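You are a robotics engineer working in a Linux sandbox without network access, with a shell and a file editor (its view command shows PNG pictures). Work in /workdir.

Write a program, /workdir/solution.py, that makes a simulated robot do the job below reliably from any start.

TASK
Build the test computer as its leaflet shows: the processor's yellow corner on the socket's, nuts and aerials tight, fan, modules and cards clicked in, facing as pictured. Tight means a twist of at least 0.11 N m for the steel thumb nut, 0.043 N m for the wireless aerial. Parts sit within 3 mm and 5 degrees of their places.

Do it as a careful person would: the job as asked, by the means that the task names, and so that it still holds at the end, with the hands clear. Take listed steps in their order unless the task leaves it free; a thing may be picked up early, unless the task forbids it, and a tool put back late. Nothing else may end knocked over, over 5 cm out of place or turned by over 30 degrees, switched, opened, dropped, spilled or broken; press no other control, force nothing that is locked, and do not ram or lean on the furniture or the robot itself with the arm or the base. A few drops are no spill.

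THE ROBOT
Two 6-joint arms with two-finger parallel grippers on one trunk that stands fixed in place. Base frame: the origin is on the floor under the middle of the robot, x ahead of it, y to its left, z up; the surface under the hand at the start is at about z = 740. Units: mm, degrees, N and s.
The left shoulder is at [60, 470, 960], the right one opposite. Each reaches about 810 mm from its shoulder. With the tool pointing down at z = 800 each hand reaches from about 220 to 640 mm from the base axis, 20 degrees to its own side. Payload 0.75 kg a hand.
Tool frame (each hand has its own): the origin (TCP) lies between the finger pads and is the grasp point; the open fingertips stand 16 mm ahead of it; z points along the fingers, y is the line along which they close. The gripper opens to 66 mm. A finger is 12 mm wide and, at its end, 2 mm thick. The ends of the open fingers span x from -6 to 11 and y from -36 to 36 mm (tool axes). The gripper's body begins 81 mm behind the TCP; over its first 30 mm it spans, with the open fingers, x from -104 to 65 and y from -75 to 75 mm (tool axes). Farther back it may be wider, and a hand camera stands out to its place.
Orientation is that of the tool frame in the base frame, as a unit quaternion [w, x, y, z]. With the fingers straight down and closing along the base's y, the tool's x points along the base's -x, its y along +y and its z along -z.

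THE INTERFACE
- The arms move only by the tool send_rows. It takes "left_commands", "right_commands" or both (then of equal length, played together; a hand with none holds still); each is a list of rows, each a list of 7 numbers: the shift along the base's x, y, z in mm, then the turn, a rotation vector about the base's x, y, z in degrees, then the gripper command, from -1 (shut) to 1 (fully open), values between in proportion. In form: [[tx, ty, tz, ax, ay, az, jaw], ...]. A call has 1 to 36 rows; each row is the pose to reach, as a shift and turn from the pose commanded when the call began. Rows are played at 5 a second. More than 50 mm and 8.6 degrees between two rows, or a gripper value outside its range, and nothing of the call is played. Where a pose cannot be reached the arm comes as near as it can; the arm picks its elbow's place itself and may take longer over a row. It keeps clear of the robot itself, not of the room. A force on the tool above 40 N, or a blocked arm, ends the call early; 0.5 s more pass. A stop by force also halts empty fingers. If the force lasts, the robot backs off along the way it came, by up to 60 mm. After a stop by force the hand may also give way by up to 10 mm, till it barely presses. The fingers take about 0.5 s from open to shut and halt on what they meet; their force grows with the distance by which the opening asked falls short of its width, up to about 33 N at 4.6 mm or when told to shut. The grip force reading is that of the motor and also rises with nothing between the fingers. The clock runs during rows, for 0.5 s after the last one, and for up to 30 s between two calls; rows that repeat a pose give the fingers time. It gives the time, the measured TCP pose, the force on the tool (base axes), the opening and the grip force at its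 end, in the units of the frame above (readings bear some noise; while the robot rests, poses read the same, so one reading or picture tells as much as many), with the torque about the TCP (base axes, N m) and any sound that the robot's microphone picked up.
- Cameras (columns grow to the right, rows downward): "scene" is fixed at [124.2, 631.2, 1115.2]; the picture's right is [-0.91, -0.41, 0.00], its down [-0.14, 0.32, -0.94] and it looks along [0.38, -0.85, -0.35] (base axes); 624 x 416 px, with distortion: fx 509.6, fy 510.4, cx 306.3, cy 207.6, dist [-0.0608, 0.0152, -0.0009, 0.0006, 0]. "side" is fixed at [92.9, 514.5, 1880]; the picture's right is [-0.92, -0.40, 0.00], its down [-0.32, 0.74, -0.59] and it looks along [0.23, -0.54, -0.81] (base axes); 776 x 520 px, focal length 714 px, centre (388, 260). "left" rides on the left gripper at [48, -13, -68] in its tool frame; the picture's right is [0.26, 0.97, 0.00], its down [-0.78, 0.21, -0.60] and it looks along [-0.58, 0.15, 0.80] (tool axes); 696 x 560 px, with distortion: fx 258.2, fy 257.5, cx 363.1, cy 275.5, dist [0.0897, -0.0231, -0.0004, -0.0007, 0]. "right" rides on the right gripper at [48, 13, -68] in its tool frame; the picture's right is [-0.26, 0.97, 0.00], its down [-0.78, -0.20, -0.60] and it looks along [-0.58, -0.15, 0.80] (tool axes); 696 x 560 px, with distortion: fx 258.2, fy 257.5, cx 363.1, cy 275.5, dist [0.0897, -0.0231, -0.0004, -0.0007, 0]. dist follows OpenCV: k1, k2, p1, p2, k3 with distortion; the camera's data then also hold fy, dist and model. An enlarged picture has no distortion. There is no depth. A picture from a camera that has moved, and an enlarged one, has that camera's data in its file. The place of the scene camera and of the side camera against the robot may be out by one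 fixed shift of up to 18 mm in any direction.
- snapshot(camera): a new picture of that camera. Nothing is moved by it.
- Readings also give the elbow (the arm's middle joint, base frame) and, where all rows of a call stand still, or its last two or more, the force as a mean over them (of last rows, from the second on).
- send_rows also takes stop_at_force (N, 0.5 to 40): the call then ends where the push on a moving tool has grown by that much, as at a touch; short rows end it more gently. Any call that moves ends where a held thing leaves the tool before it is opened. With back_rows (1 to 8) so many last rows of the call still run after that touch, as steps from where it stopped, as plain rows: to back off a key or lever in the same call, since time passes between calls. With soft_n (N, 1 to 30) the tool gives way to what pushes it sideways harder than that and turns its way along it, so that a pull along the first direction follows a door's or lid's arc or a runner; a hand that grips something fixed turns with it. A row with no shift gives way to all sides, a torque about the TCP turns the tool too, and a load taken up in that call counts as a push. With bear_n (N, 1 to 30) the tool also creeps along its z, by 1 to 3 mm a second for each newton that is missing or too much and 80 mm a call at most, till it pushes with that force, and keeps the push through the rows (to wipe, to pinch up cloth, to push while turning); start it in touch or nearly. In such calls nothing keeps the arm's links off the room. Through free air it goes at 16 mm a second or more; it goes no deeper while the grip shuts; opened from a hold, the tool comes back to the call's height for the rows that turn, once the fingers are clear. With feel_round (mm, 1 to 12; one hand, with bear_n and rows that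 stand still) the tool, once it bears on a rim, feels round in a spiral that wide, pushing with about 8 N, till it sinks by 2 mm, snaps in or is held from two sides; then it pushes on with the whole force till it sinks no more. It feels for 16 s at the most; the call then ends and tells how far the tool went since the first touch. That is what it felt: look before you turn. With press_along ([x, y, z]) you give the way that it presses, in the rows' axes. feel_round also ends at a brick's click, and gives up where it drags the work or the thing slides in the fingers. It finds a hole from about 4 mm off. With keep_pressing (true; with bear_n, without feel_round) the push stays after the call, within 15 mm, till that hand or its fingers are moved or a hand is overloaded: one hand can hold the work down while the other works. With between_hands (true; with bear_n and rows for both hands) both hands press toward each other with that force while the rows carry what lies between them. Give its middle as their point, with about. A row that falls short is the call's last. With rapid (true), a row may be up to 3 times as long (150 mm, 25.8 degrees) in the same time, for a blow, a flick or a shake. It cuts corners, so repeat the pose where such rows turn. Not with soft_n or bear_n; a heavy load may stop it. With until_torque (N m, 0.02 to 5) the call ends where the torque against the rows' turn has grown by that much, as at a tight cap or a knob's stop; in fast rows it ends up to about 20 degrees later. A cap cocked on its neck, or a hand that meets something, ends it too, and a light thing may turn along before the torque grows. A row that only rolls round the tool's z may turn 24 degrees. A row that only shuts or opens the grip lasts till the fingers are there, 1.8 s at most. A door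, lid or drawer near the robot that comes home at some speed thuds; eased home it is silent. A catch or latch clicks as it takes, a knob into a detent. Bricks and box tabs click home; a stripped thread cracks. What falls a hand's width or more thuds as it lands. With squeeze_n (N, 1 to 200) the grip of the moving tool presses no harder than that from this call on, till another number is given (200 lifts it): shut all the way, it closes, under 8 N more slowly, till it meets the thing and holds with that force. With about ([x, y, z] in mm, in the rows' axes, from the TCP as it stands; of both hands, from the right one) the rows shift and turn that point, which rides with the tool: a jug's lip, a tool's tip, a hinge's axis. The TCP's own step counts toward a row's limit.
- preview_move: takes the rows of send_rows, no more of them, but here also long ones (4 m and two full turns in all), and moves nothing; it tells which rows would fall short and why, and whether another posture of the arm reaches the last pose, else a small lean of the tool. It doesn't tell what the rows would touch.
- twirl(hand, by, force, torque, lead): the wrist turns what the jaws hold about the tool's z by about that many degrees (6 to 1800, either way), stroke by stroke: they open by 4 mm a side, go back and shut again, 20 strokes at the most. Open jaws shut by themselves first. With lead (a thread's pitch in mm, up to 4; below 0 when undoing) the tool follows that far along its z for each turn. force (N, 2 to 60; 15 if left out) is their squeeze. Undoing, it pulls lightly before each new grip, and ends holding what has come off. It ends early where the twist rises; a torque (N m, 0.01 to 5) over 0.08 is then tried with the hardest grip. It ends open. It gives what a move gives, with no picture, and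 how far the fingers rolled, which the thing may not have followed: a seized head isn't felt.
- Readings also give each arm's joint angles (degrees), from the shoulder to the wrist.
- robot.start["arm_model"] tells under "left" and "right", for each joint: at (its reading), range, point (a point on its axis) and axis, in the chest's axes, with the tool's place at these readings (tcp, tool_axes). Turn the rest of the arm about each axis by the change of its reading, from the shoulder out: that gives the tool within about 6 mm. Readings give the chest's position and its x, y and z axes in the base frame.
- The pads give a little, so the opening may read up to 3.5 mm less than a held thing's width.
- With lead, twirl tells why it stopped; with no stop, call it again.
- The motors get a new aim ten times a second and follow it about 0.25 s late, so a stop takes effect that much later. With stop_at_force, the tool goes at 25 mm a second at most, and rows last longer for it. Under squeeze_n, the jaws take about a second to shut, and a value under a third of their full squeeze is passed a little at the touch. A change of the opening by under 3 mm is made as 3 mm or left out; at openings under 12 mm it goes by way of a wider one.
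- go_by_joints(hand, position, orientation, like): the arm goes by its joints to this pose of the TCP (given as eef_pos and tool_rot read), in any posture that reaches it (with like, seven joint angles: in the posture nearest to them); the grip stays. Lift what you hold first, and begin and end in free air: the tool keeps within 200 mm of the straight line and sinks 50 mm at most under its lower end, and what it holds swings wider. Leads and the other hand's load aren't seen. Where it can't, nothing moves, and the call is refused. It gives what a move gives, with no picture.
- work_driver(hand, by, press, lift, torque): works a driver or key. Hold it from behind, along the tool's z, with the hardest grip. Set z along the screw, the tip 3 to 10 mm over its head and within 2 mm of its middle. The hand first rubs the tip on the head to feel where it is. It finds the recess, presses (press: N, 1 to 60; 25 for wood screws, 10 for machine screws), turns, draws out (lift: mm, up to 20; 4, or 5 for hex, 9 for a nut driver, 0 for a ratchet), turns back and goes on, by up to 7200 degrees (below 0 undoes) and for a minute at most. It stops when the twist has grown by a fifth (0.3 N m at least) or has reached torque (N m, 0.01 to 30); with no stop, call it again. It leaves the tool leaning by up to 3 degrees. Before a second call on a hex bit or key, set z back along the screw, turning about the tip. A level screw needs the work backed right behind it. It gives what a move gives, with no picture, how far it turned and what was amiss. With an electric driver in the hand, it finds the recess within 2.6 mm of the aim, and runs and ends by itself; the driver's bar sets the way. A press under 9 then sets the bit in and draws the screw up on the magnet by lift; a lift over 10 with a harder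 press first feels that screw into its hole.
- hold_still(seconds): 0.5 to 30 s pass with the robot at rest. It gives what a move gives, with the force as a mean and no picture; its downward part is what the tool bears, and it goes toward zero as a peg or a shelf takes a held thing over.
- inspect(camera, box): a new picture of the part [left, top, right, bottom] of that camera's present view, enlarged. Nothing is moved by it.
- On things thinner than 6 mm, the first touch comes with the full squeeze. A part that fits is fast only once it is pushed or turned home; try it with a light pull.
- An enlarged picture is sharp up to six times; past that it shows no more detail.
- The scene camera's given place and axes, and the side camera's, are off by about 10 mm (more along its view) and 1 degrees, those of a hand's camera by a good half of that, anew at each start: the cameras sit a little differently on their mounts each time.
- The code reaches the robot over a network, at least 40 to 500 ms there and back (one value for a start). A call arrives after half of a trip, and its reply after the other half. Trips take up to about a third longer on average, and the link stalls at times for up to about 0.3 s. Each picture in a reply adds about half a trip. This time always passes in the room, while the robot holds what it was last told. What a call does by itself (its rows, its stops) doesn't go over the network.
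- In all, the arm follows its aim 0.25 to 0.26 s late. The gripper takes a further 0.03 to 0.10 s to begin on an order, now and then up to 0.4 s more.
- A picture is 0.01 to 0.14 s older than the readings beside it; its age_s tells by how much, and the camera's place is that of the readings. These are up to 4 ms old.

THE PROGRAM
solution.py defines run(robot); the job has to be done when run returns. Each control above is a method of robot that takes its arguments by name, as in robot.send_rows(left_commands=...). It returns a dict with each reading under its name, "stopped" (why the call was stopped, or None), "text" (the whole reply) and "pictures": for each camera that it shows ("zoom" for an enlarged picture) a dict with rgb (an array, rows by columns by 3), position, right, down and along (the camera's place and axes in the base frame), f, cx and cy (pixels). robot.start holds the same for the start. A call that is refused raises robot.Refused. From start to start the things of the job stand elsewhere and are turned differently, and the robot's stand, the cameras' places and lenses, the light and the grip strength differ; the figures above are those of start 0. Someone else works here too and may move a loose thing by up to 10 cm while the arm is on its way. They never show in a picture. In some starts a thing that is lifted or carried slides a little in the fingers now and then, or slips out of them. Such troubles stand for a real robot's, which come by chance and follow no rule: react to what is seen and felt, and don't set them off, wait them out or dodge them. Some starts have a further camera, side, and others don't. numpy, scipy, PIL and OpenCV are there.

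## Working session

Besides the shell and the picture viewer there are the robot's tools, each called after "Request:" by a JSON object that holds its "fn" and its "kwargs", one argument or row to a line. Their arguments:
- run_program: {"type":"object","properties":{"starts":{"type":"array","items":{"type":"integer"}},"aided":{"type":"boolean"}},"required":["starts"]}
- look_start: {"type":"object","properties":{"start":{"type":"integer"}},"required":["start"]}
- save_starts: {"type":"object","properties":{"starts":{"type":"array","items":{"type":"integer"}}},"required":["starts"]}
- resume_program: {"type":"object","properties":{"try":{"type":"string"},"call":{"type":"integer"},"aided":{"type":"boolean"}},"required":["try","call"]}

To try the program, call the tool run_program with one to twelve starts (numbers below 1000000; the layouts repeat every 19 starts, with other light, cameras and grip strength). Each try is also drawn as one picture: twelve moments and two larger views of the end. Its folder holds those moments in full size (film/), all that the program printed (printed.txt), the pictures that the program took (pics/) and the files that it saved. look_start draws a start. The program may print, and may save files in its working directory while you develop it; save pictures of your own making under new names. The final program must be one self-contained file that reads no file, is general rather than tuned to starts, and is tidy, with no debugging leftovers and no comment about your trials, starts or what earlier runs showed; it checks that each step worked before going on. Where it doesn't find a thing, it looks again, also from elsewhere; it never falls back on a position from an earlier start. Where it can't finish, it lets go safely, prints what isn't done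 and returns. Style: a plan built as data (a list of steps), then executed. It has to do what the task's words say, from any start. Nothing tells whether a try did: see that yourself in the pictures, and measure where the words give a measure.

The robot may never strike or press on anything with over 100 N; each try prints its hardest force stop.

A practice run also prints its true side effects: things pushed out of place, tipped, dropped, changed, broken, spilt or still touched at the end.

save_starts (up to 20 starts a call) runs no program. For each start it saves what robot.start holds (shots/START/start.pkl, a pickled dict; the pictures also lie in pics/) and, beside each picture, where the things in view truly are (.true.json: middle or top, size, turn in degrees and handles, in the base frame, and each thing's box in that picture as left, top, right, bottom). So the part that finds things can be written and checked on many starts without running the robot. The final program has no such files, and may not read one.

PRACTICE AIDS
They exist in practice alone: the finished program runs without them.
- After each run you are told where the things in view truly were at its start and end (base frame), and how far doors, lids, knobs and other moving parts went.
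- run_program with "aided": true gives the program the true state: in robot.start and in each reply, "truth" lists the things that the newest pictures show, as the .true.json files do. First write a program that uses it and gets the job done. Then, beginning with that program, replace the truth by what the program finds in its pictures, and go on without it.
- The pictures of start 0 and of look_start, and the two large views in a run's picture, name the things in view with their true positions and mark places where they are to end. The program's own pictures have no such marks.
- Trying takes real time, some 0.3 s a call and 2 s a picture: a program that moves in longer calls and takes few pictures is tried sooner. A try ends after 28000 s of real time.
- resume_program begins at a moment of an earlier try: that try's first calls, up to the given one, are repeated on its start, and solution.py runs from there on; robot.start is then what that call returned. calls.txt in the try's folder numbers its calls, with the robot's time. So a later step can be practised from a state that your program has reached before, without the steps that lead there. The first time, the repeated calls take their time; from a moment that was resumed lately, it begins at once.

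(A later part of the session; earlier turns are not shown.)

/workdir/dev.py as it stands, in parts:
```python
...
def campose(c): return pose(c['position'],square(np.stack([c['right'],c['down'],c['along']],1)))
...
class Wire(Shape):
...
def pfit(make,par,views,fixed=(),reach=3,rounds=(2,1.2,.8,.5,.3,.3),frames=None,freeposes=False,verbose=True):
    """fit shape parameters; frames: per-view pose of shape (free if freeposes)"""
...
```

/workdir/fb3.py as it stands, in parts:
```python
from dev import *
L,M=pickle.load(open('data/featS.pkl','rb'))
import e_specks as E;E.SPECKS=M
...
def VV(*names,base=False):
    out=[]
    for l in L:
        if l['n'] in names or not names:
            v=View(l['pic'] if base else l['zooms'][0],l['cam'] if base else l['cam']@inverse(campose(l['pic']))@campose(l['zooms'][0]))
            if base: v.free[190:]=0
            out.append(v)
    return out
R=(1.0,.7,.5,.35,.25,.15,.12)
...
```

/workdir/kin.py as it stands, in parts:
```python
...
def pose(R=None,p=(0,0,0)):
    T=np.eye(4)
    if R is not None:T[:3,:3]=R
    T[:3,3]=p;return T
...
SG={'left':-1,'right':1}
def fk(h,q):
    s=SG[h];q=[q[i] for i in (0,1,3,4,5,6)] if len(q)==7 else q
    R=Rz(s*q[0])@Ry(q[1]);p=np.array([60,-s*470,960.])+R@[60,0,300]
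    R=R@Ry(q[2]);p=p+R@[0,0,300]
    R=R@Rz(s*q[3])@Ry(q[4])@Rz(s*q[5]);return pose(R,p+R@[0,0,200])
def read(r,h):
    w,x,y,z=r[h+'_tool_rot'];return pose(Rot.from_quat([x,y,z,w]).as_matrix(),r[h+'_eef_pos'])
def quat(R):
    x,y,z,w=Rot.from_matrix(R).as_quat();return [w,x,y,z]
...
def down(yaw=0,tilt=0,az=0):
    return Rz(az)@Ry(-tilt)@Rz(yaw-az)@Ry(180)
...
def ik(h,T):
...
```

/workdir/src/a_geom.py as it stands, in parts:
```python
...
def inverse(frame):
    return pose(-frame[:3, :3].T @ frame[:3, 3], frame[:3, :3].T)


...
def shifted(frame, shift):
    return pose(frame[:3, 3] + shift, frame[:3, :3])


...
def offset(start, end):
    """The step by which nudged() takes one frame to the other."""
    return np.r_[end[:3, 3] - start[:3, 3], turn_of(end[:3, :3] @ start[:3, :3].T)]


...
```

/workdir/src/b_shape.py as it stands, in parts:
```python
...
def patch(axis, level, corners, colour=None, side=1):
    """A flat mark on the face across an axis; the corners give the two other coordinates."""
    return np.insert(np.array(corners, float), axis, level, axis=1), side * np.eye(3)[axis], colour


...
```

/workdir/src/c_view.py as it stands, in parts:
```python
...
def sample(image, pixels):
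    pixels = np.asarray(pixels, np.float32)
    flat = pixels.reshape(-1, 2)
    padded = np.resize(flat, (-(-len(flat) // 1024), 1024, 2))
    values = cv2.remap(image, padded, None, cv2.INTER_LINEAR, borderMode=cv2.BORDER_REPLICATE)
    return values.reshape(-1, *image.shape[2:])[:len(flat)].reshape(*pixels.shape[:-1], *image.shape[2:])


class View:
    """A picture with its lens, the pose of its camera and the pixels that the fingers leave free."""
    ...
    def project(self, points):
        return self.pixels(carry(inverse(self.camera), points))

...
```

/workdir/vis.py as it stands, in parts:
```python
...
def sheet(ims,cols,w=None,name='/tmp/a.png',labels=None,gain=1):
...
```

View /tmp/a.png

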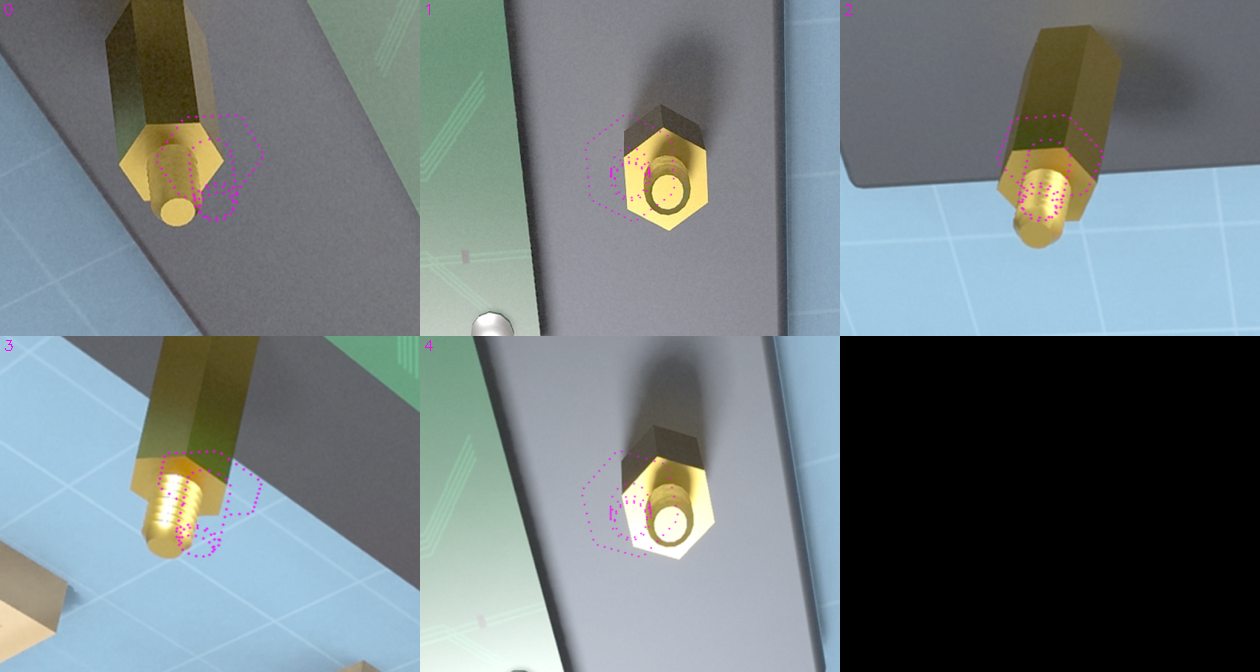

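```bash
cd /workdir; cat > fb4.py <<'E'
from fb3 import *
def mk(p):
    c=[(p['x']+p['D']/2*np.cos(np.radians(60*i)),p['y']+p['D']/2*np.sin(np.radians(60*i))) for i in range(6)]
    return Wire([rod(p['x'],p['y'],p['d'],p['H'],p['h']-1),rod(p['x'],p['y'],p['e'],p['h']-1,p['h'])],[patch(2,p['H'],c)],spacing=1)
for x,n in ((-84,'a0'),(78.5,'a1'),(81,'a1'),(76,'a1')):
    pfit(mk,dict(x=x,y=-127,D=13,H=35,d=6,h=43,e=4),VV(n),rounds=(2,1.5)+R[:5])
sh=np.array([-.7,.35,7])
L0,M=pickle.load(open('data/featS.pkl','rb'))
for l in L: l['cam']=shifted(l['cam'],sh)
pickle.dump((L,M+sh),open('data/featB.pkl','wb'))
# tray seen from above
V=[View(l['pic'],l['cam']) for l in L]
P=pickle.load(open('data/parts0.pkl','rb'))
H=pickle.load(open('data/hand0.pkl','rb'))
F=pickle.load(open('data/fing0.pkl','rb'))
sheet([F[i]['pic']['rgb'] for i in (5,7)]+[F[i]['zooms'][0]['rgb'] for i in (5,8)],2,696,gain=2)
print([f['r'][f['h']+'_finger_gap'] for f in F],[f['r'][f['h']+'_finger_force'] for f in F])
E
python3 fb4.py
```

```text
[0.28 0.77] x=-84.72 y=-127.10 D=12.55 H=34.69 d=5.85 h=42.55 e=4.00
[0.11 0.69] x=78.69 y=-126.83 D=12.58 H=34.92 d=6.03 h=42.60 e=4.07
[0.15 0.69] x=81.38 y=-127.28 D=12.53 H=34.89 d=5.60 h=42.94 e=3.49
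[0.08 0.72] x=76.30 y=-127.20 D=12.65 H=35.46 d=6.03 h=42.87 e=3.18
[66.0, 43.0, 19.9, 0.0, 66.0, 66.0, 43.0, 19.9, 0.0, 65.8] [0.1, 0.1, 0.1, 26.6, 0.1, 0.0, 0.0, 0.0, 25.9, 0.0]
```

View /tmp/a.png

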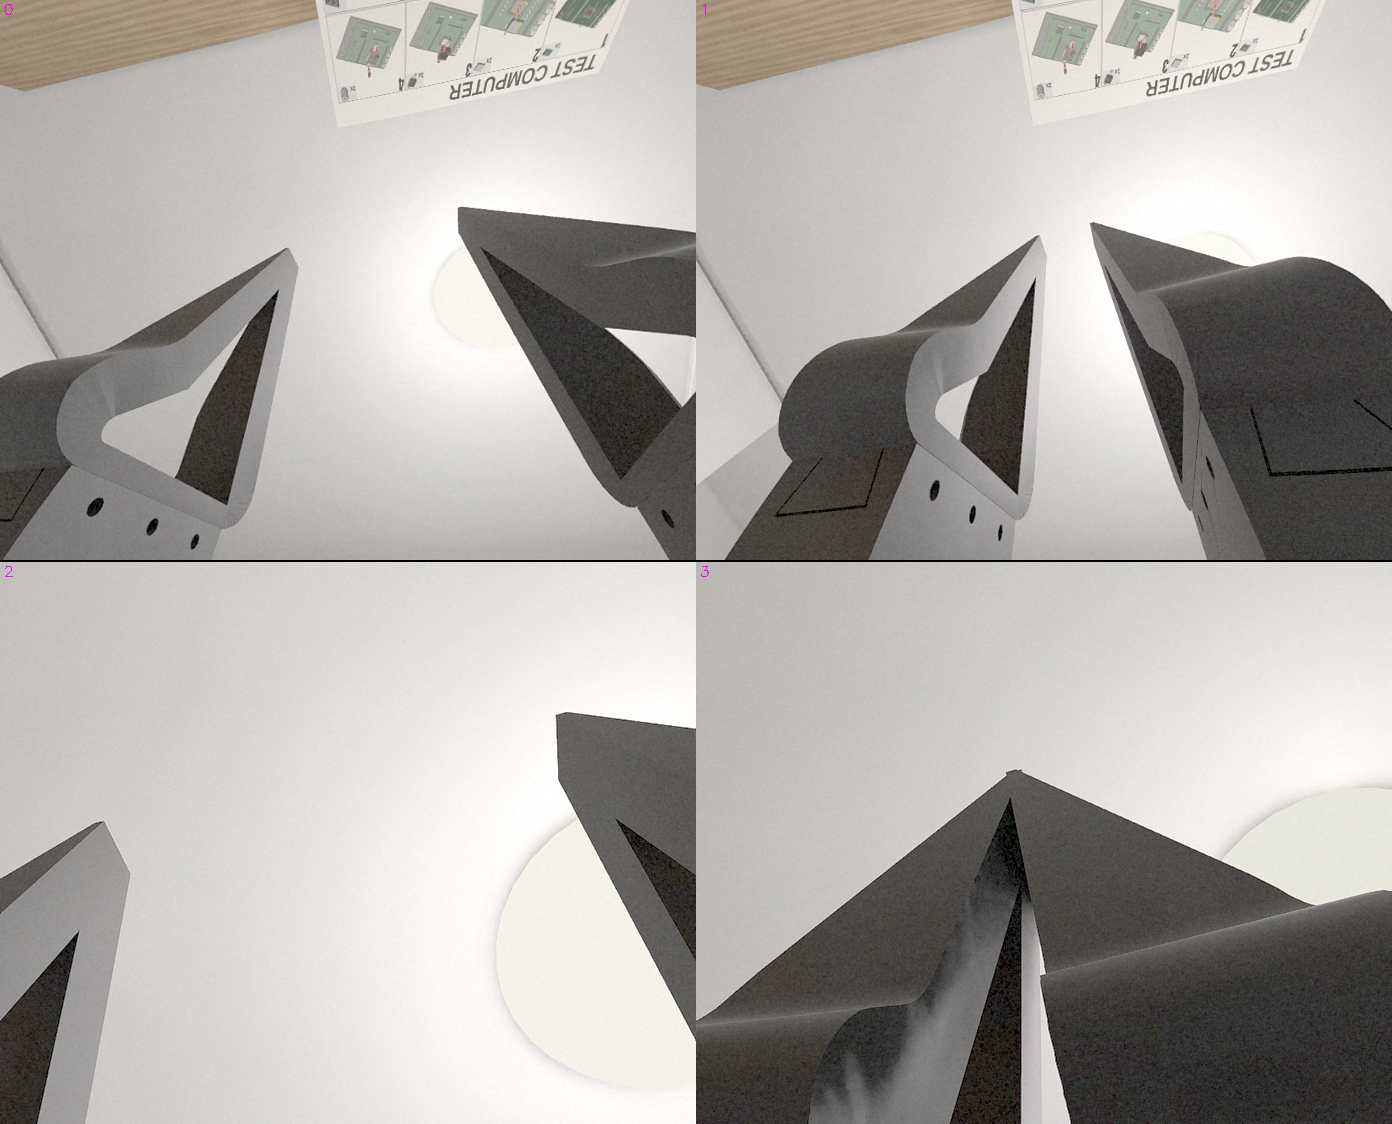

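```bash
cd /workdir; sed -i "s/for x,n in .*/for x,n in ((85.5,'a1'),):/; /^sh=np/,\$d" fb4.py; python3 fb4.py; python3 - <<'E'
from dev import *
ims=[]
for h in ('right','left'):
    A=np.array([cv2.cvtColor(pickle.load(open(f'shots/{s}/start.pkl','rb'))['pictures'][h]['rgb'],cv2.COLOR_RGB2GRAY) for s in range(19)]).astype(np.float32)
    A/=np.percentile(A,90,axis=(1,2))[:,None,None]
    m=(A<0.2).mean(0);ims.append(np.dstack([(255*m).astype(np.uint8)]*3)[150:480])
sheet(ims,2)
E
```

```text
[0.34 0.59] x=85.04 y=-127.29 D=12.49 H=34.84 d=5.87 h=42.78 e=3.95
```

View /tmp/a.png

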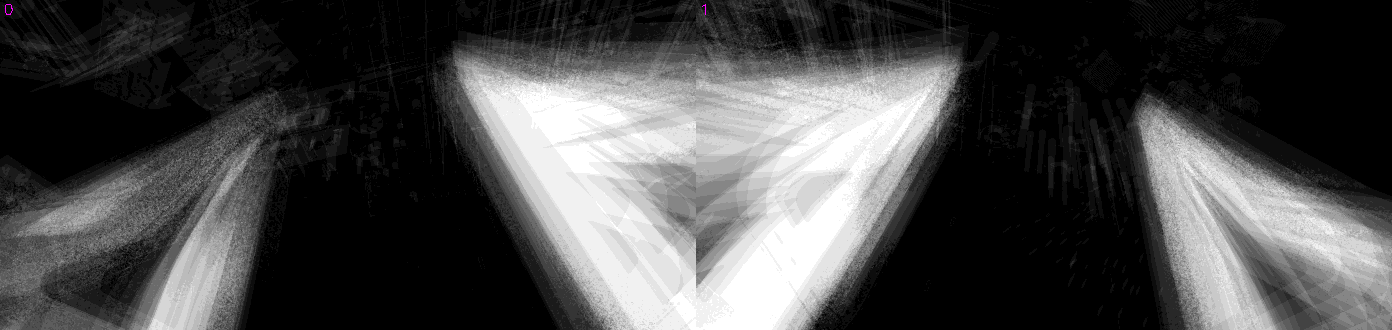

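```bash
cd /workdir
cat > solution.py <<'E'
import sys,pickle,time;sys.path.insert(0,'/workdir')
from dev import *
import kin
def run(robot):
    h,o='right','left';S=1
    def go(h,T):
        try: r=robot.go_by_joints(hand=h,position=list(T[:3,3]),orientation=kin.quat(T[:3,:3]))
        except robot.Refused as e: return None
        return robot.hold_still(seconds=0.6)
    log=[]
    go(h,pose([380,-300,1100],kin.down(0)))
    go(o,pose([380,100,1150],kin.down(-90,95,-90)))
    for yaw in (0,90,180,-90,45):
        r=go(h,pose([380,-220,1100],kin.down(yaw)))
        p=robot.snapshot(camera=o)['pictures'][o];u=View(p,campose(p)).project(np.array([380,-220,1190.]))
        log.append(dict(h=h,r=r,pic=p,z=robot.inspect(camera=o,box=[int(u[0]-110),max(0,int(u[1]-88)),int(u[0]+110),int(u[1]+88)])['pictures']['zoom']))
    pickle.dump(log,open(f'/workdir/data/hand1.pkl','wb'))
    go(o,pose([300,450,1050],kin.down()))
    # friction
    r=go(h,pose([450,-130,880],kin.down(40,20,40)));T0=kin.read(r,h);cmd=np.array([450,-130,880.])-T0[:3,3]
    def mv(rows,lab):
        nonlocal cmd
        r=robot.send_rows(right_commands=[list(map(float,x))+[0,0,0,1] for x in rows]);cmd=cmd+rows[-1]
        print(lab,'cmd',cmd,'at',offset(T0,kin.read(r,h)),'F',r['right_force'],r['time_s'])
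    for d in ([0,0,3],)*7+([0,0,-3],)*6+([3,0,0],)*4+([-3,0,0],)*4+([-2,2,0],)*3:
        mv([np.array(d)],'step')
    for k in range(3):
        r=robot.hold_still(seconds=3);print('hold',offset(T0,kin.read(r,h)),r['right_mean force'])
    for amp in (15,25):
      for ax in ([0,0,1],[.75,.66,0],[-.66,.75,0]):
        mv([np.array(ax)*amp*(1-k/10)*(-1)**k for k in range(11)],'dither')
E
```

```text
(no output)
```

Request:
{"fn": "run_program", "kwargs": {
  "starts": [0]
}}

```text
start 0: the program ran to its end; ended at 80 s after 61 calls; force stops 0; side effects: none; picture: runs/010_start0/film.png
truly, at the start (base frame, mm): processor middle [320.0, 80.0, 765.0], turned -90.0 degrees; copper heat sink middle [299.0, 169.0, 767.0], turned -71.0 degrees; steel thumb nut middle [542.0, 106.0, 759.0], turned -170.0 degrees; steel thumb nut middle [590.0, -116.0, 748.0], turned -131.0 degrees; cooler fan middle [400.0, 80.0, 759.0], turned -90.0 degrees; red memory stick middle [495.0, -305.0, 773.0], turned -90.0 degrees; red memory stick middle [495.0, -350.0, 773.0], turned -90.0 degrees; yellow power module middle [528.0, -475.0, 756.0], turned -90.0 degrees; orange drive module middle [450.0, -415.0, 778.0], turned -90.0 degrees; graphics card middle [334.0, -472.0, 760.0], turned 162.0 degrees; blue sound card middle [315.0, -372.0, 780.0], turned -90.0 degrees; wireless aerial middle [540.0, 200.0, 803.0], turned -90.0 degrees; wireless aerial middle [485.0, 145.0, 803.0], turned -90.0 degrees; test bench mainboard middle [440.0, -120.0, 774.0], turned -90.0 degrees; computer parts board middle [425.0, -120.0, 751.0], turned -90.0 degrees; test computer leaflet middle [751.0, -116.0, 873.0], turned -99.0 degrees
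truly, at the end (base frame, mm): processor middle [320.0, 80.0, 765.0], turned -90.0 degrees; copper heat sink middle [299.0, 169.0, 767.0], turned -71.0 degrees; steel thumb nut middle [542.0, 106.0, 759.0], turned -170.0 degrees; steel thumb nut middle [590.0, -116.0, 748.0], turned -131.0 degrees; cooler fan middle [400.0, 80.0, 759.0], turned -90.0 degrees; red memory stick middle [495.0, -305.0, 773.0], turned -90.0 degrees; red memory stick middle [495.0, -350.0, 773.0], turned -90.0 degrees; yellow power module middle [528.0, -475.0, 756.0], turned -90.0 degrees; orange drive module middle [450.0, -415.0, 778.0], turned -90.0 degrees; graphics card middle [334.0, -472.0, 760.0], turned 162.0 degrees; blue sound card middle [315.0, -372.0, 780.0], turned -90.0 degrees; wireless aerial middle [540.0, 200.0, 803.0], turned -90.0 degrees; wireless aerial middle [485.0, 145.0, 803.0], turned -90.0 degrees; test bench mainboard middle [440.0, -120.0, 774.0], turned -90.0 degrees; computer parts board middle [425.0, -120.0, 751.0], turned -90.0 degrees; test computer leaflet middle [751.0, -116.0, 873.0], turned -99.0 degrees
[-0.9, -0.4, -3.1] 37.0
step cmd [ 0.6  2.3 22.2] at [-4.2  -2.9   0.7  -1.25  1.41 -0.02] F [1.3, 0.5, -3.2] 37.9
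step cmd [ 0.6  2.3 25.2] at [-4.   -2.7   3.9  -1.25  1.41 -0.02] F [0.8, 0.3, -3.0] 38.7
step cmd [ 0.6  2.3 22.2] at [-3.9  -2.5   4.3  -1.25  1.39  0.02] F [1.0, 0.3, -1.9] 39.5
step cmd [ 0.6  2.3 19.2] at [-2.1  -0.9   5.1  -0.84  0.94  0.02] F [3.0, 2.6, -0.9] 40.3
step cmd [ 0.6  2.3 16.2] at [-1.   -0.2   5.7  -0.43  0.47  0.07] F [3.2, 3.4, 0.5] 41.1
step cmd [ 0.6  2.3 13.2] at [-0.5   0.3   5.5  -0.39  0.36  0.06] F [1.8, 1.4, 1.9] 41.9
step cmd [ 0.6  2.3 10.2] at [-0.9   0.3   4.1  -0.09  0.21  0.12] F [2.7, 0.5, 2.1] 42.7
step cmd [0.6 2.3 7.2] at [-0.2   0.9   3.7   0.09  0.03  0.12] F [1.3, 0.3, 2.8] 43.5
step cmd [3.6 2.3 7.2] at [-0.7   0.5   0.9  -0.22  0.16  0.21] F [-3.2, -2.4, 0.1] 44.3
step cmd [6.6 2.3 7.2] at [ 2.2   0.1  -0.7  -0.38  0.22  0.3 ] F [-5.0, -3.8, 0.8] 45.1
step cmd [9.6 2.3 7.2] at [ 4.9  -0.6  -0.4  -0.38  0.22  0.3 ] F [-4.4, -3.8, 0.0] 46.0
step cmd [12.6  2.3  7.2] at [ 8.1  -1.   -1.3  -0.36  0.23  0.2 ] F [-5.1, -3.5, 0.1] 46.8
step cmd [9.6 2.3 7.2] at [ 8.   -1.1  -1.4  -0.4   0.34  0.2 ] F [-0.1, -0.8, 0.5] 47.6
step cmd [6.6 2.3 7.2] at [ 5.2  -1.3  -3.9  -0.51  0.68  0.08] F [4.0, 2.4, 0.2] 48.5
step cmd [3.6 2.3 7.2] at [ 2.   -0.1  -6.   -0.58  0.89  0.09] F [5.0, 2.9, -0.1] 49.3
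step cmd [0.6 2.3 7.2] at [ -1.9   -1.5  -10.3   -0.97   1.25   0.15] F [7.0, 5.7, -1.7] 50.1
step cmd [-1.4  4.3  7.2] at [-3.9   0.6  -9.8  -1.02  1.11  0.02] F [3.2, 3.6, -2.1] 50.9
step cmd [-3.4  6.3  7.2] at [ -5.7    2.5  -10.    -1.02   1.11   0.02] F [5.0, 2.8, -1.9] 51.7
step cmd [-5.4  8.3  7.2] at [ -7.5    4.6  -10.1   -1.02   1.11   0.02] F [5.8, 3.8, -1.3] 52.5
hold [-7.8   4.5  -9.7  -1.02  1.11  0.02] [5.24, 4.31, -1.49]
hold [-8.2   4.3  -9.3  -0.88  1.04  0.03] [4.39, 3.84, -1.54]
hold [-8.3   4.3  -8.9  -0.9   1.04  0.14] [3.72, 3.19, -1.34]
dither cmd [-5.4  8.3  7.2] at [-8.5   4.1  -6.3  -0.65  0.75  0.07] F [-0.3, 0.1, -1.7] 66.1
dither cmd [-5.4  8.3  7.2] at [-8.7   4.1  -6.1  -0.68  0.88 -0.07] F [0.5, 0.2, -0.8] 68.9
dither cmd [-5.4  8.3  7.2] at [-9.1   4.9  -5.7  -0.74  0.59  0.15] F [0.2, 0.2, -0.9] 71.7
dither cmd [-5.4  8.3  7.2] at [-9.    4.8  -4.7  -0.65  0.75  0.07] F [-1.6, -2.2, -0.9] 74.5
dither cmd [-5.4  8.3  7.2] at [-8.9   5.4  -5.3  -0.65  0.63  0.27] F [-0.1, 0.1, -0.6] 77.3
dither cmd [-5.4  8.3  7.2] at [-9.    5.7  -5.1  -0.65  0.63  0.27] F [-0.1, -0.2, -1.5] 80.1
```

```bash
cd /workdir; head -c 1500 runs/010_start0/printed.txt; python3 - <<'E'
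from dev import *
H=pickle.load(open('data/hand1.pkl','rb'))
sheet([l['z']['rgb'][::-1,::-1][:,100:600] for l in H[:3]],3,500,gain=2)
E
```

```text
step cmd [0.6 2.3 7.2] at [-0.4   0.    0.   -0.08  0.21  0.01] F [-0.9, -1.7, 0.4] 33.8
step cmd [ 0.6  2.3 10.2] at [-1.8  -0.7  -0.6  -0.3   0.51 -0.02] F [-0.8, 0.3, -1.4] 34.6
step cmd [ 0.6  2.3 13.2] at [-2.8  -1.6  -1.1  -0.7   0.87  0.04] F [-2.1, -1.0, -1.6] 35.4
step cmd [ 0.6  2.3 16.2] at [-3.5  -2.2  -1.3  -0.88  1.04  0.03] F [-0.3, -1.0, -1.7] 36.2
step cmd [ 0.6  2.3 19.2] at [-4.3  -3.   -0.7  -1.21  1.3  -0.02] F [-0.9, -0.4, -3.1] 37.0
step cmd [ 0.6  2.3 22.2] at [-4.2  -2.9   0.7  -1.25  1.41 -0.02] F [1.3, 0.5, -3.2] 37.9
step cmd [ 0.6  2.3 25.2] at [-4.   -2.7   3.9  -1.25  1.41 -0.02] F [0.8, 0.3, -3.0] 38.7
step cmd [ 0.6  2.3 22.2] at [-3.9  -2.5   4.3  -1.25  1.39  0.02] F [1.0, 0.3, -1.9] 39.5
step cmd [ 0.6  2.3 19.2] at [-2.1  -0.9   5.1  -0.84  0.94  0.02] F [3.0, 2.6, -0.9] 40.3
step cmd [ 0.6  2.3 16.2] at [-1.   -0.2   5.7  -0.43  0.47  0.07] F [3.2, 3.4, 0.5] 41.1
step cmd [ 0.6  2.3 13.2] at [-0.5   0.3   5.5  -0.39  0.36  0.06] F [1.8, 1.4, 1.9] 41.9
step cmd [ 0.6  2.3 10.2] at [-0.9   0.3   4.1  -0.09  0.21  0.12] F [2.7, 0.5, 2.1] 42.7
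step cmd [0.6 2.3 7.2] at [-0.2   0.9   3.7   0.09  0.03  0.12] F [1.3, 0.3, 2.8] 43.5
step cmd [3.6 2.3 7.2] at [-0.7   0.5   0.9  -0.22  0.16  0.21] F [-3.2, -2.4, 0.1] 44.3
step cmd [6.6 2.3 7.2] at [ 2.2   0.1  -0.7  -0.38  0.22  0.3 ] F [-5.0, -3.8, 0.8] 45.1
step cmd [9.6 2.3 7.2] at [ 4.9  -0.6  -0.4  -0.38  0.22  0.3 ] F [-4.4, -3.8, 0.0] 46.0
step cmd [12.6  2.3  7.2] at [ 8.1  -1.   -1.3  -0.3
```

View /tmp/a.png

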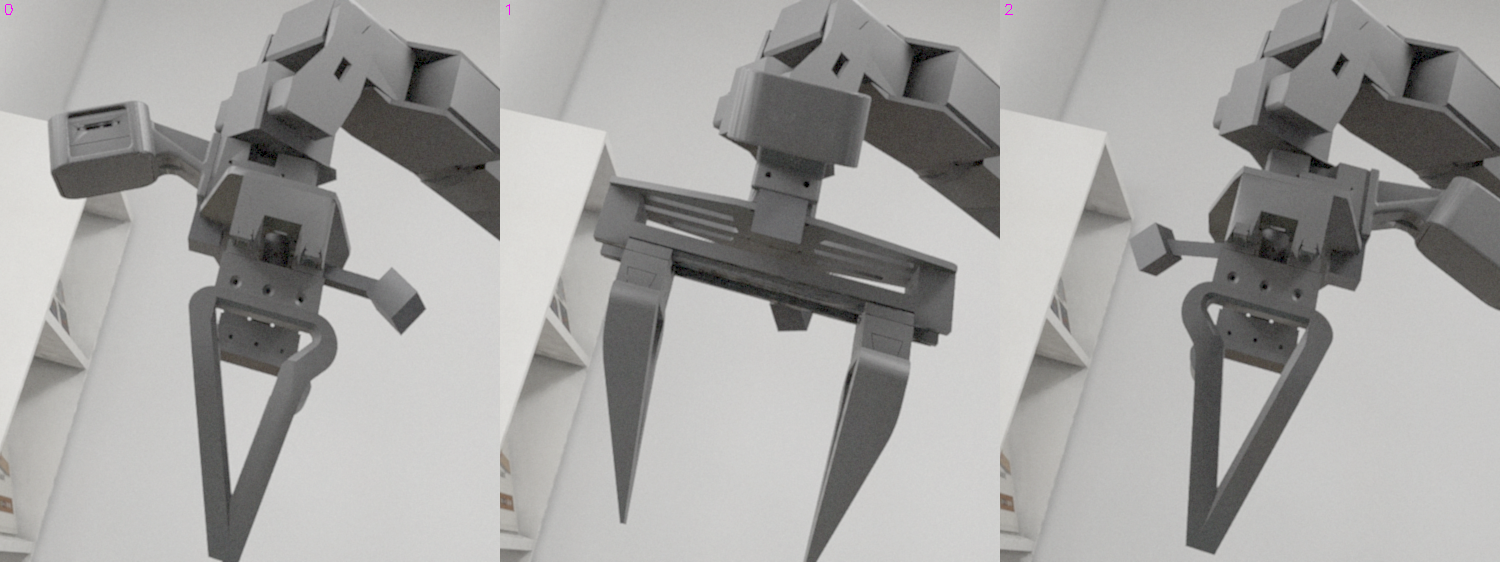

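```bash
cd /workdir; python3 - <<'E'
from dev import *
import kin
H=pickle.load(open('data/hand1.pkl','rb'))
ims=[]
for i,ax,lev in ((0,0,0),(0,0,40),(1,1,0)):
    l=H[i];T=kin.read(l['r'],'right');v=View(l['z'],inverse(T)@campose(l['z']))
    a,z=np.meshgrid(np.arange(-130,100,.5),np.arange(-260,40,.5))
    P=np.stack([a,0*a+lev,z] if ax==0 else [0*a+lev,a,z],-1)
    im=np.ascontiguousarray(sample(v.rgb,v.project(P)));im=(255*(im/255.)**.5).astype(np.uint8)
    for g in range(-120,100,20): cv2.line(im,(2*(g+130),0),(2*(g+130),600),(255,0,0) if g==0 else (0,160,255),1);cv2.putText(im,str(g),(2*(g+130)-12,595),0,.33,(0,0,0))
    for g in range(-240,40,20): cv2.line(im,(0,2*(g+260)),(460,2*(g+260)),(255,0,0) if g==0 else (0,160,255),1);cv2.putText(im,str(g),(0,2*(g+260)),0,.33,(0,0,0))
    ims.append(im);print(v.camera[:3,3])
sheet(ims,3)
E
cat > solution.py <<'E'
import sys,pickle,time;sys.path.insert(0,'/workdir')
from dev import *
import kin
def run(robot):
    log=[];rng=np.random.default_rng(1)
    for h in ('right','left'):
      S=kin.SG[h]
      for p,R in (([450,-130*S,950],kin.down(40*S,20,40*S)),([350,-380*S,930],kin.down(0)),([520,-50*S,1000],kin.down(40*S,45,40*S)),([380,-200*S,1000],kin.down(90*S,80,90*S)),([400,-250*S,950],kin.down(30*S,30,-40*S))):
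        C=pose(p,R)
        try: r=robot.go_by_joints(hand=h,position=p,orientation=kin.quat(R))
        except robot.Refused: continue
        q0=np.delete(r[h+'_joint angles'],2);q0=min(kin.ik(h,C),key=lambda q:norm(q-q0))
        for k in range(24):
            q=q0+rng.uniform(-1,1,6)*[2,1.5,2,3,3,4] if k%2==0 else q+rng.uniform(-1,1,6)*.7
            N=kin.fk(h,q);d=offset(C,N)
            r=robot.send_rows(**{h+'_commands':[list(d*f)+[1] for f in (.33,.66,1,1,1)]});C=N
            log.append(dict(h=h,q=q,k=k,r=r))
      robot.go_by_joints(hand=h,position=[300,-450*S,1050],orientation=[0,0,1,0])
    pickle.dump(log,open(f'/workdir/data/fric{int(robot.start["left_eef_pos"][0])}.pkl','wb'))
E
```

```text
[  8.14 382.92   6.11]
[  8.14 382.92   6.11]
[-382.95   12.28    6.16]
```

View /tmp/a.png

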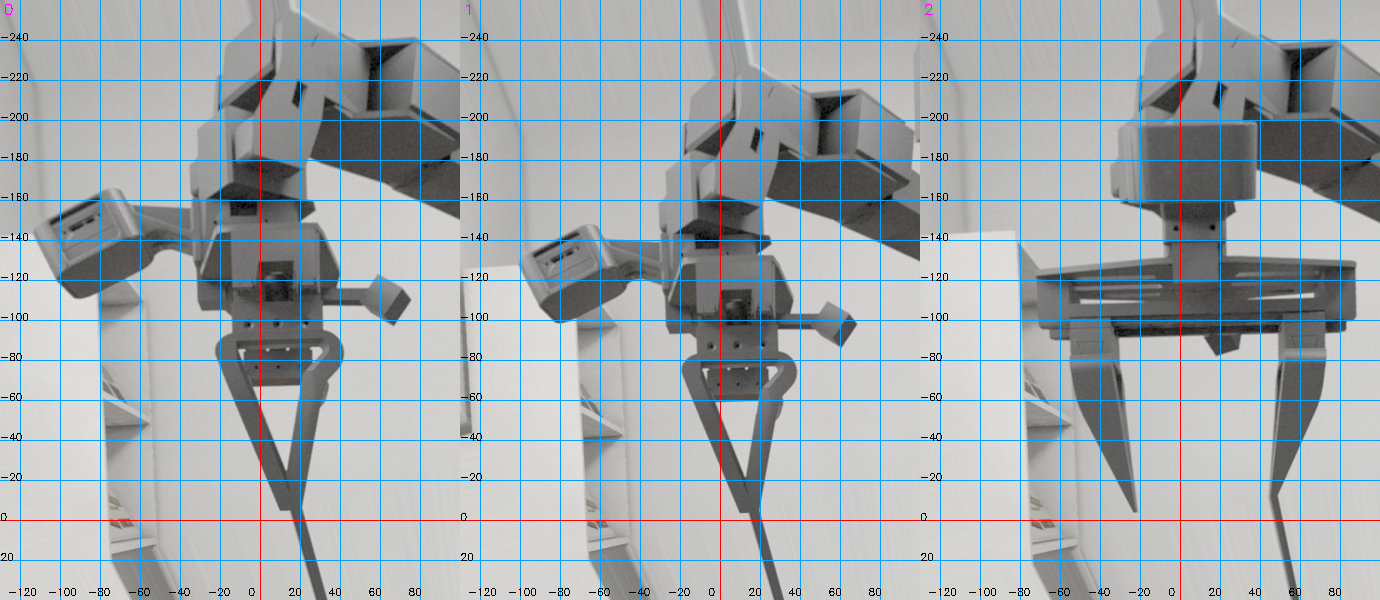

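Request:
{"fn": "run_program", "kwargs": {
  "starts": [0,3]
}}

```text
start 0: the program ran to its end; ended at 413 s after 252 calls; force stops 0; side effects: none; picture: runs/011_start0/film.png
truly, at the start (base frame, mm): processor middle [320.0, 80.0, 765.0], turned -90.0 degrees; copper heat sink middle [299.0, 169.0, 767.0], turned -71.0 degrees; steel thumb nut middle [542.0, 106.0, 759.0], turned -170.0 degrees; steel thumb nut middle [590.0, -116.0, 748.0], turned -131.0 degrees; cooler fan middle [400.0, 80.0, 759.0], turned -90.0 degrees; red memory stick middle [495.0, -305.0, 773.0], turned -90.0 degrees; red memory stick middle [495.0, -350.0, 773.0], turned -90.0 degrees; yellow power module middle [528.0, -475.0, 756.0], turned -90.0 degrees; orange drive module middle [450.0, -415.0, 778.0], turned -90.0 degrees; graphics card middle [334.0, -472.0, 760.0], turned 162.0 degrees; blue sound card middle [315.0, -372.0, 780.0], turned -90.0 degrees; wireless aerial middle [540.0, 200.0, 803.0], turned -90.0 degrees; wireless aerial middle [485.0, 145.0, 803.0], turned -90.0 degrees; test bench mainboard middle [440.0, -120.0, 774.0], turned -90.0 degrees; computer parts board middle [425.0, -120.0, 751.0], turned -90.0 degrees; test computer leaflet middle [751.0, -116.0, 873.0], turned -99.0 degrees
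truly, at the end (base frame, mm): processor middle [320.0, 80.0, 765.0], turned -90.0 degrees; copper heat sink middle [299.0, 169.0, 767.0], turned -71.0 degrees; steel thumb nut middle [542.0, 106.0, 759.0], turned -170.0 degrees; steel thumb nut middle [590.0, -116.0, 748.0], turned -131.0 degrees; cooler fan middle [400.0, 80.0, 759.0], turned -90.0 degrees; red memory stick middle [495.0, -305.0, 773.0], turned -90.0 degrees; red memory stick middle [495.0, -350.0, 773.0], turned -90.0 degrees; yellow power module middle [528.0, -475.0, 756.0], turned -90.0 degrees; orange drive module middle [450.0, -415.0, 778.0], turned -90.0 degrees; graphics card middle [334.0, -472.0, 760.0], turned 162.0 degrees; blue sound card middle [315.0, -372.0, 780.0], turned -90.0 degrees; wireless aerial middle [540.0, 200.0, 803.0], turned -90.0 degrees; wireless aerial middle [485.0, 145.0, 803.0], turned -90.0 degrees

start 3: the program ran to its end; ended at 462 s after 252 calls; force stops 0; side effects: none; picture: runs/011_start3/film.png
truly, at the start (base frame, mm): processor middle [370.0, 180.0, 765.0], turned -90.0 degrees; copper heat sink middle [378.0, 296.0, 767.0], turned -100.0 degrees; steel thumb nut middle [509.0, 355.0, 748.0], turned -167.0 degrees; steel thumb nut middle [641.0, 239.0, 748.0], turned 75.0 degrees; cooler fan middle [450.0, 180.0, 759.0], turned -90.0 degrees; red memory stick middle [545.0, -205.0, 773.0], turned -90.0 degrees; red memory stick middle [545.0, -250.0, 773.0], turned -90.0 degrees; yellow power module middle [613.0, -376.0, 756.0], turned -90.0 degrees; orange drive module middle [500.0, -315.0, 778.0], turned -90.0 degrees; graphics card middle [425.0, -272.0, 787.0], turned -90.0 degrees; blue sound card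 middle [365.0, -272.0, 780.0], turned -90.0 degrees; wireless aerial middle [590.0, 300.0, 803.0], turned -90.0 degrees; wireless aerial middle [535.0, 245.0, 803.0], turned -90.0 degrees; test bench mainboard middle [490.0, -20.0, 774.0], turned -90.0 degrees; computer parts board middle [475.0, -20.0, 751.0], turned -90.0 degrees
truly, at the end (base frame, mm): processor middle [370.0, 180.0, 765.0], turned -90.0 degrees; copper heat sink middle [378.0, 296.0, 767.0], turned -100.0 degrees; steel thumb nut middle [509.0, 355.0, 748.0], turned -167.0 degrees; steel thumb nut middle [641.0, 239.0, 748.0], turned 75.0 degrees; cooler fan middle [450.0, 180.0, 759.0], turned -90.0 degrees; red memory stick middle [545.0, -205.0, 773.0], turned -90.0 degrees; red memory stick middle [545.0, -250.0, 773.0], turned -90.0 degrees; yellow power module middle [613.0, -376.0, 756.0], turned -90.0 degrees; orange drive module middle [500.0, -315.0, 778.0], turned -90.0 degrees; graphics card middle [425.0, -272.0, 787.0], turned -90.0 degrees; blue sound card middle [365.0, -272.0, 780.0], turned -90.0 degrees; wireless aerial middle [590.0, 300.0, 803.0], turned -90.0 degrees; wireless aerial middle [535.0, 245.0, 803.0], turned -90.0 degrees
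```

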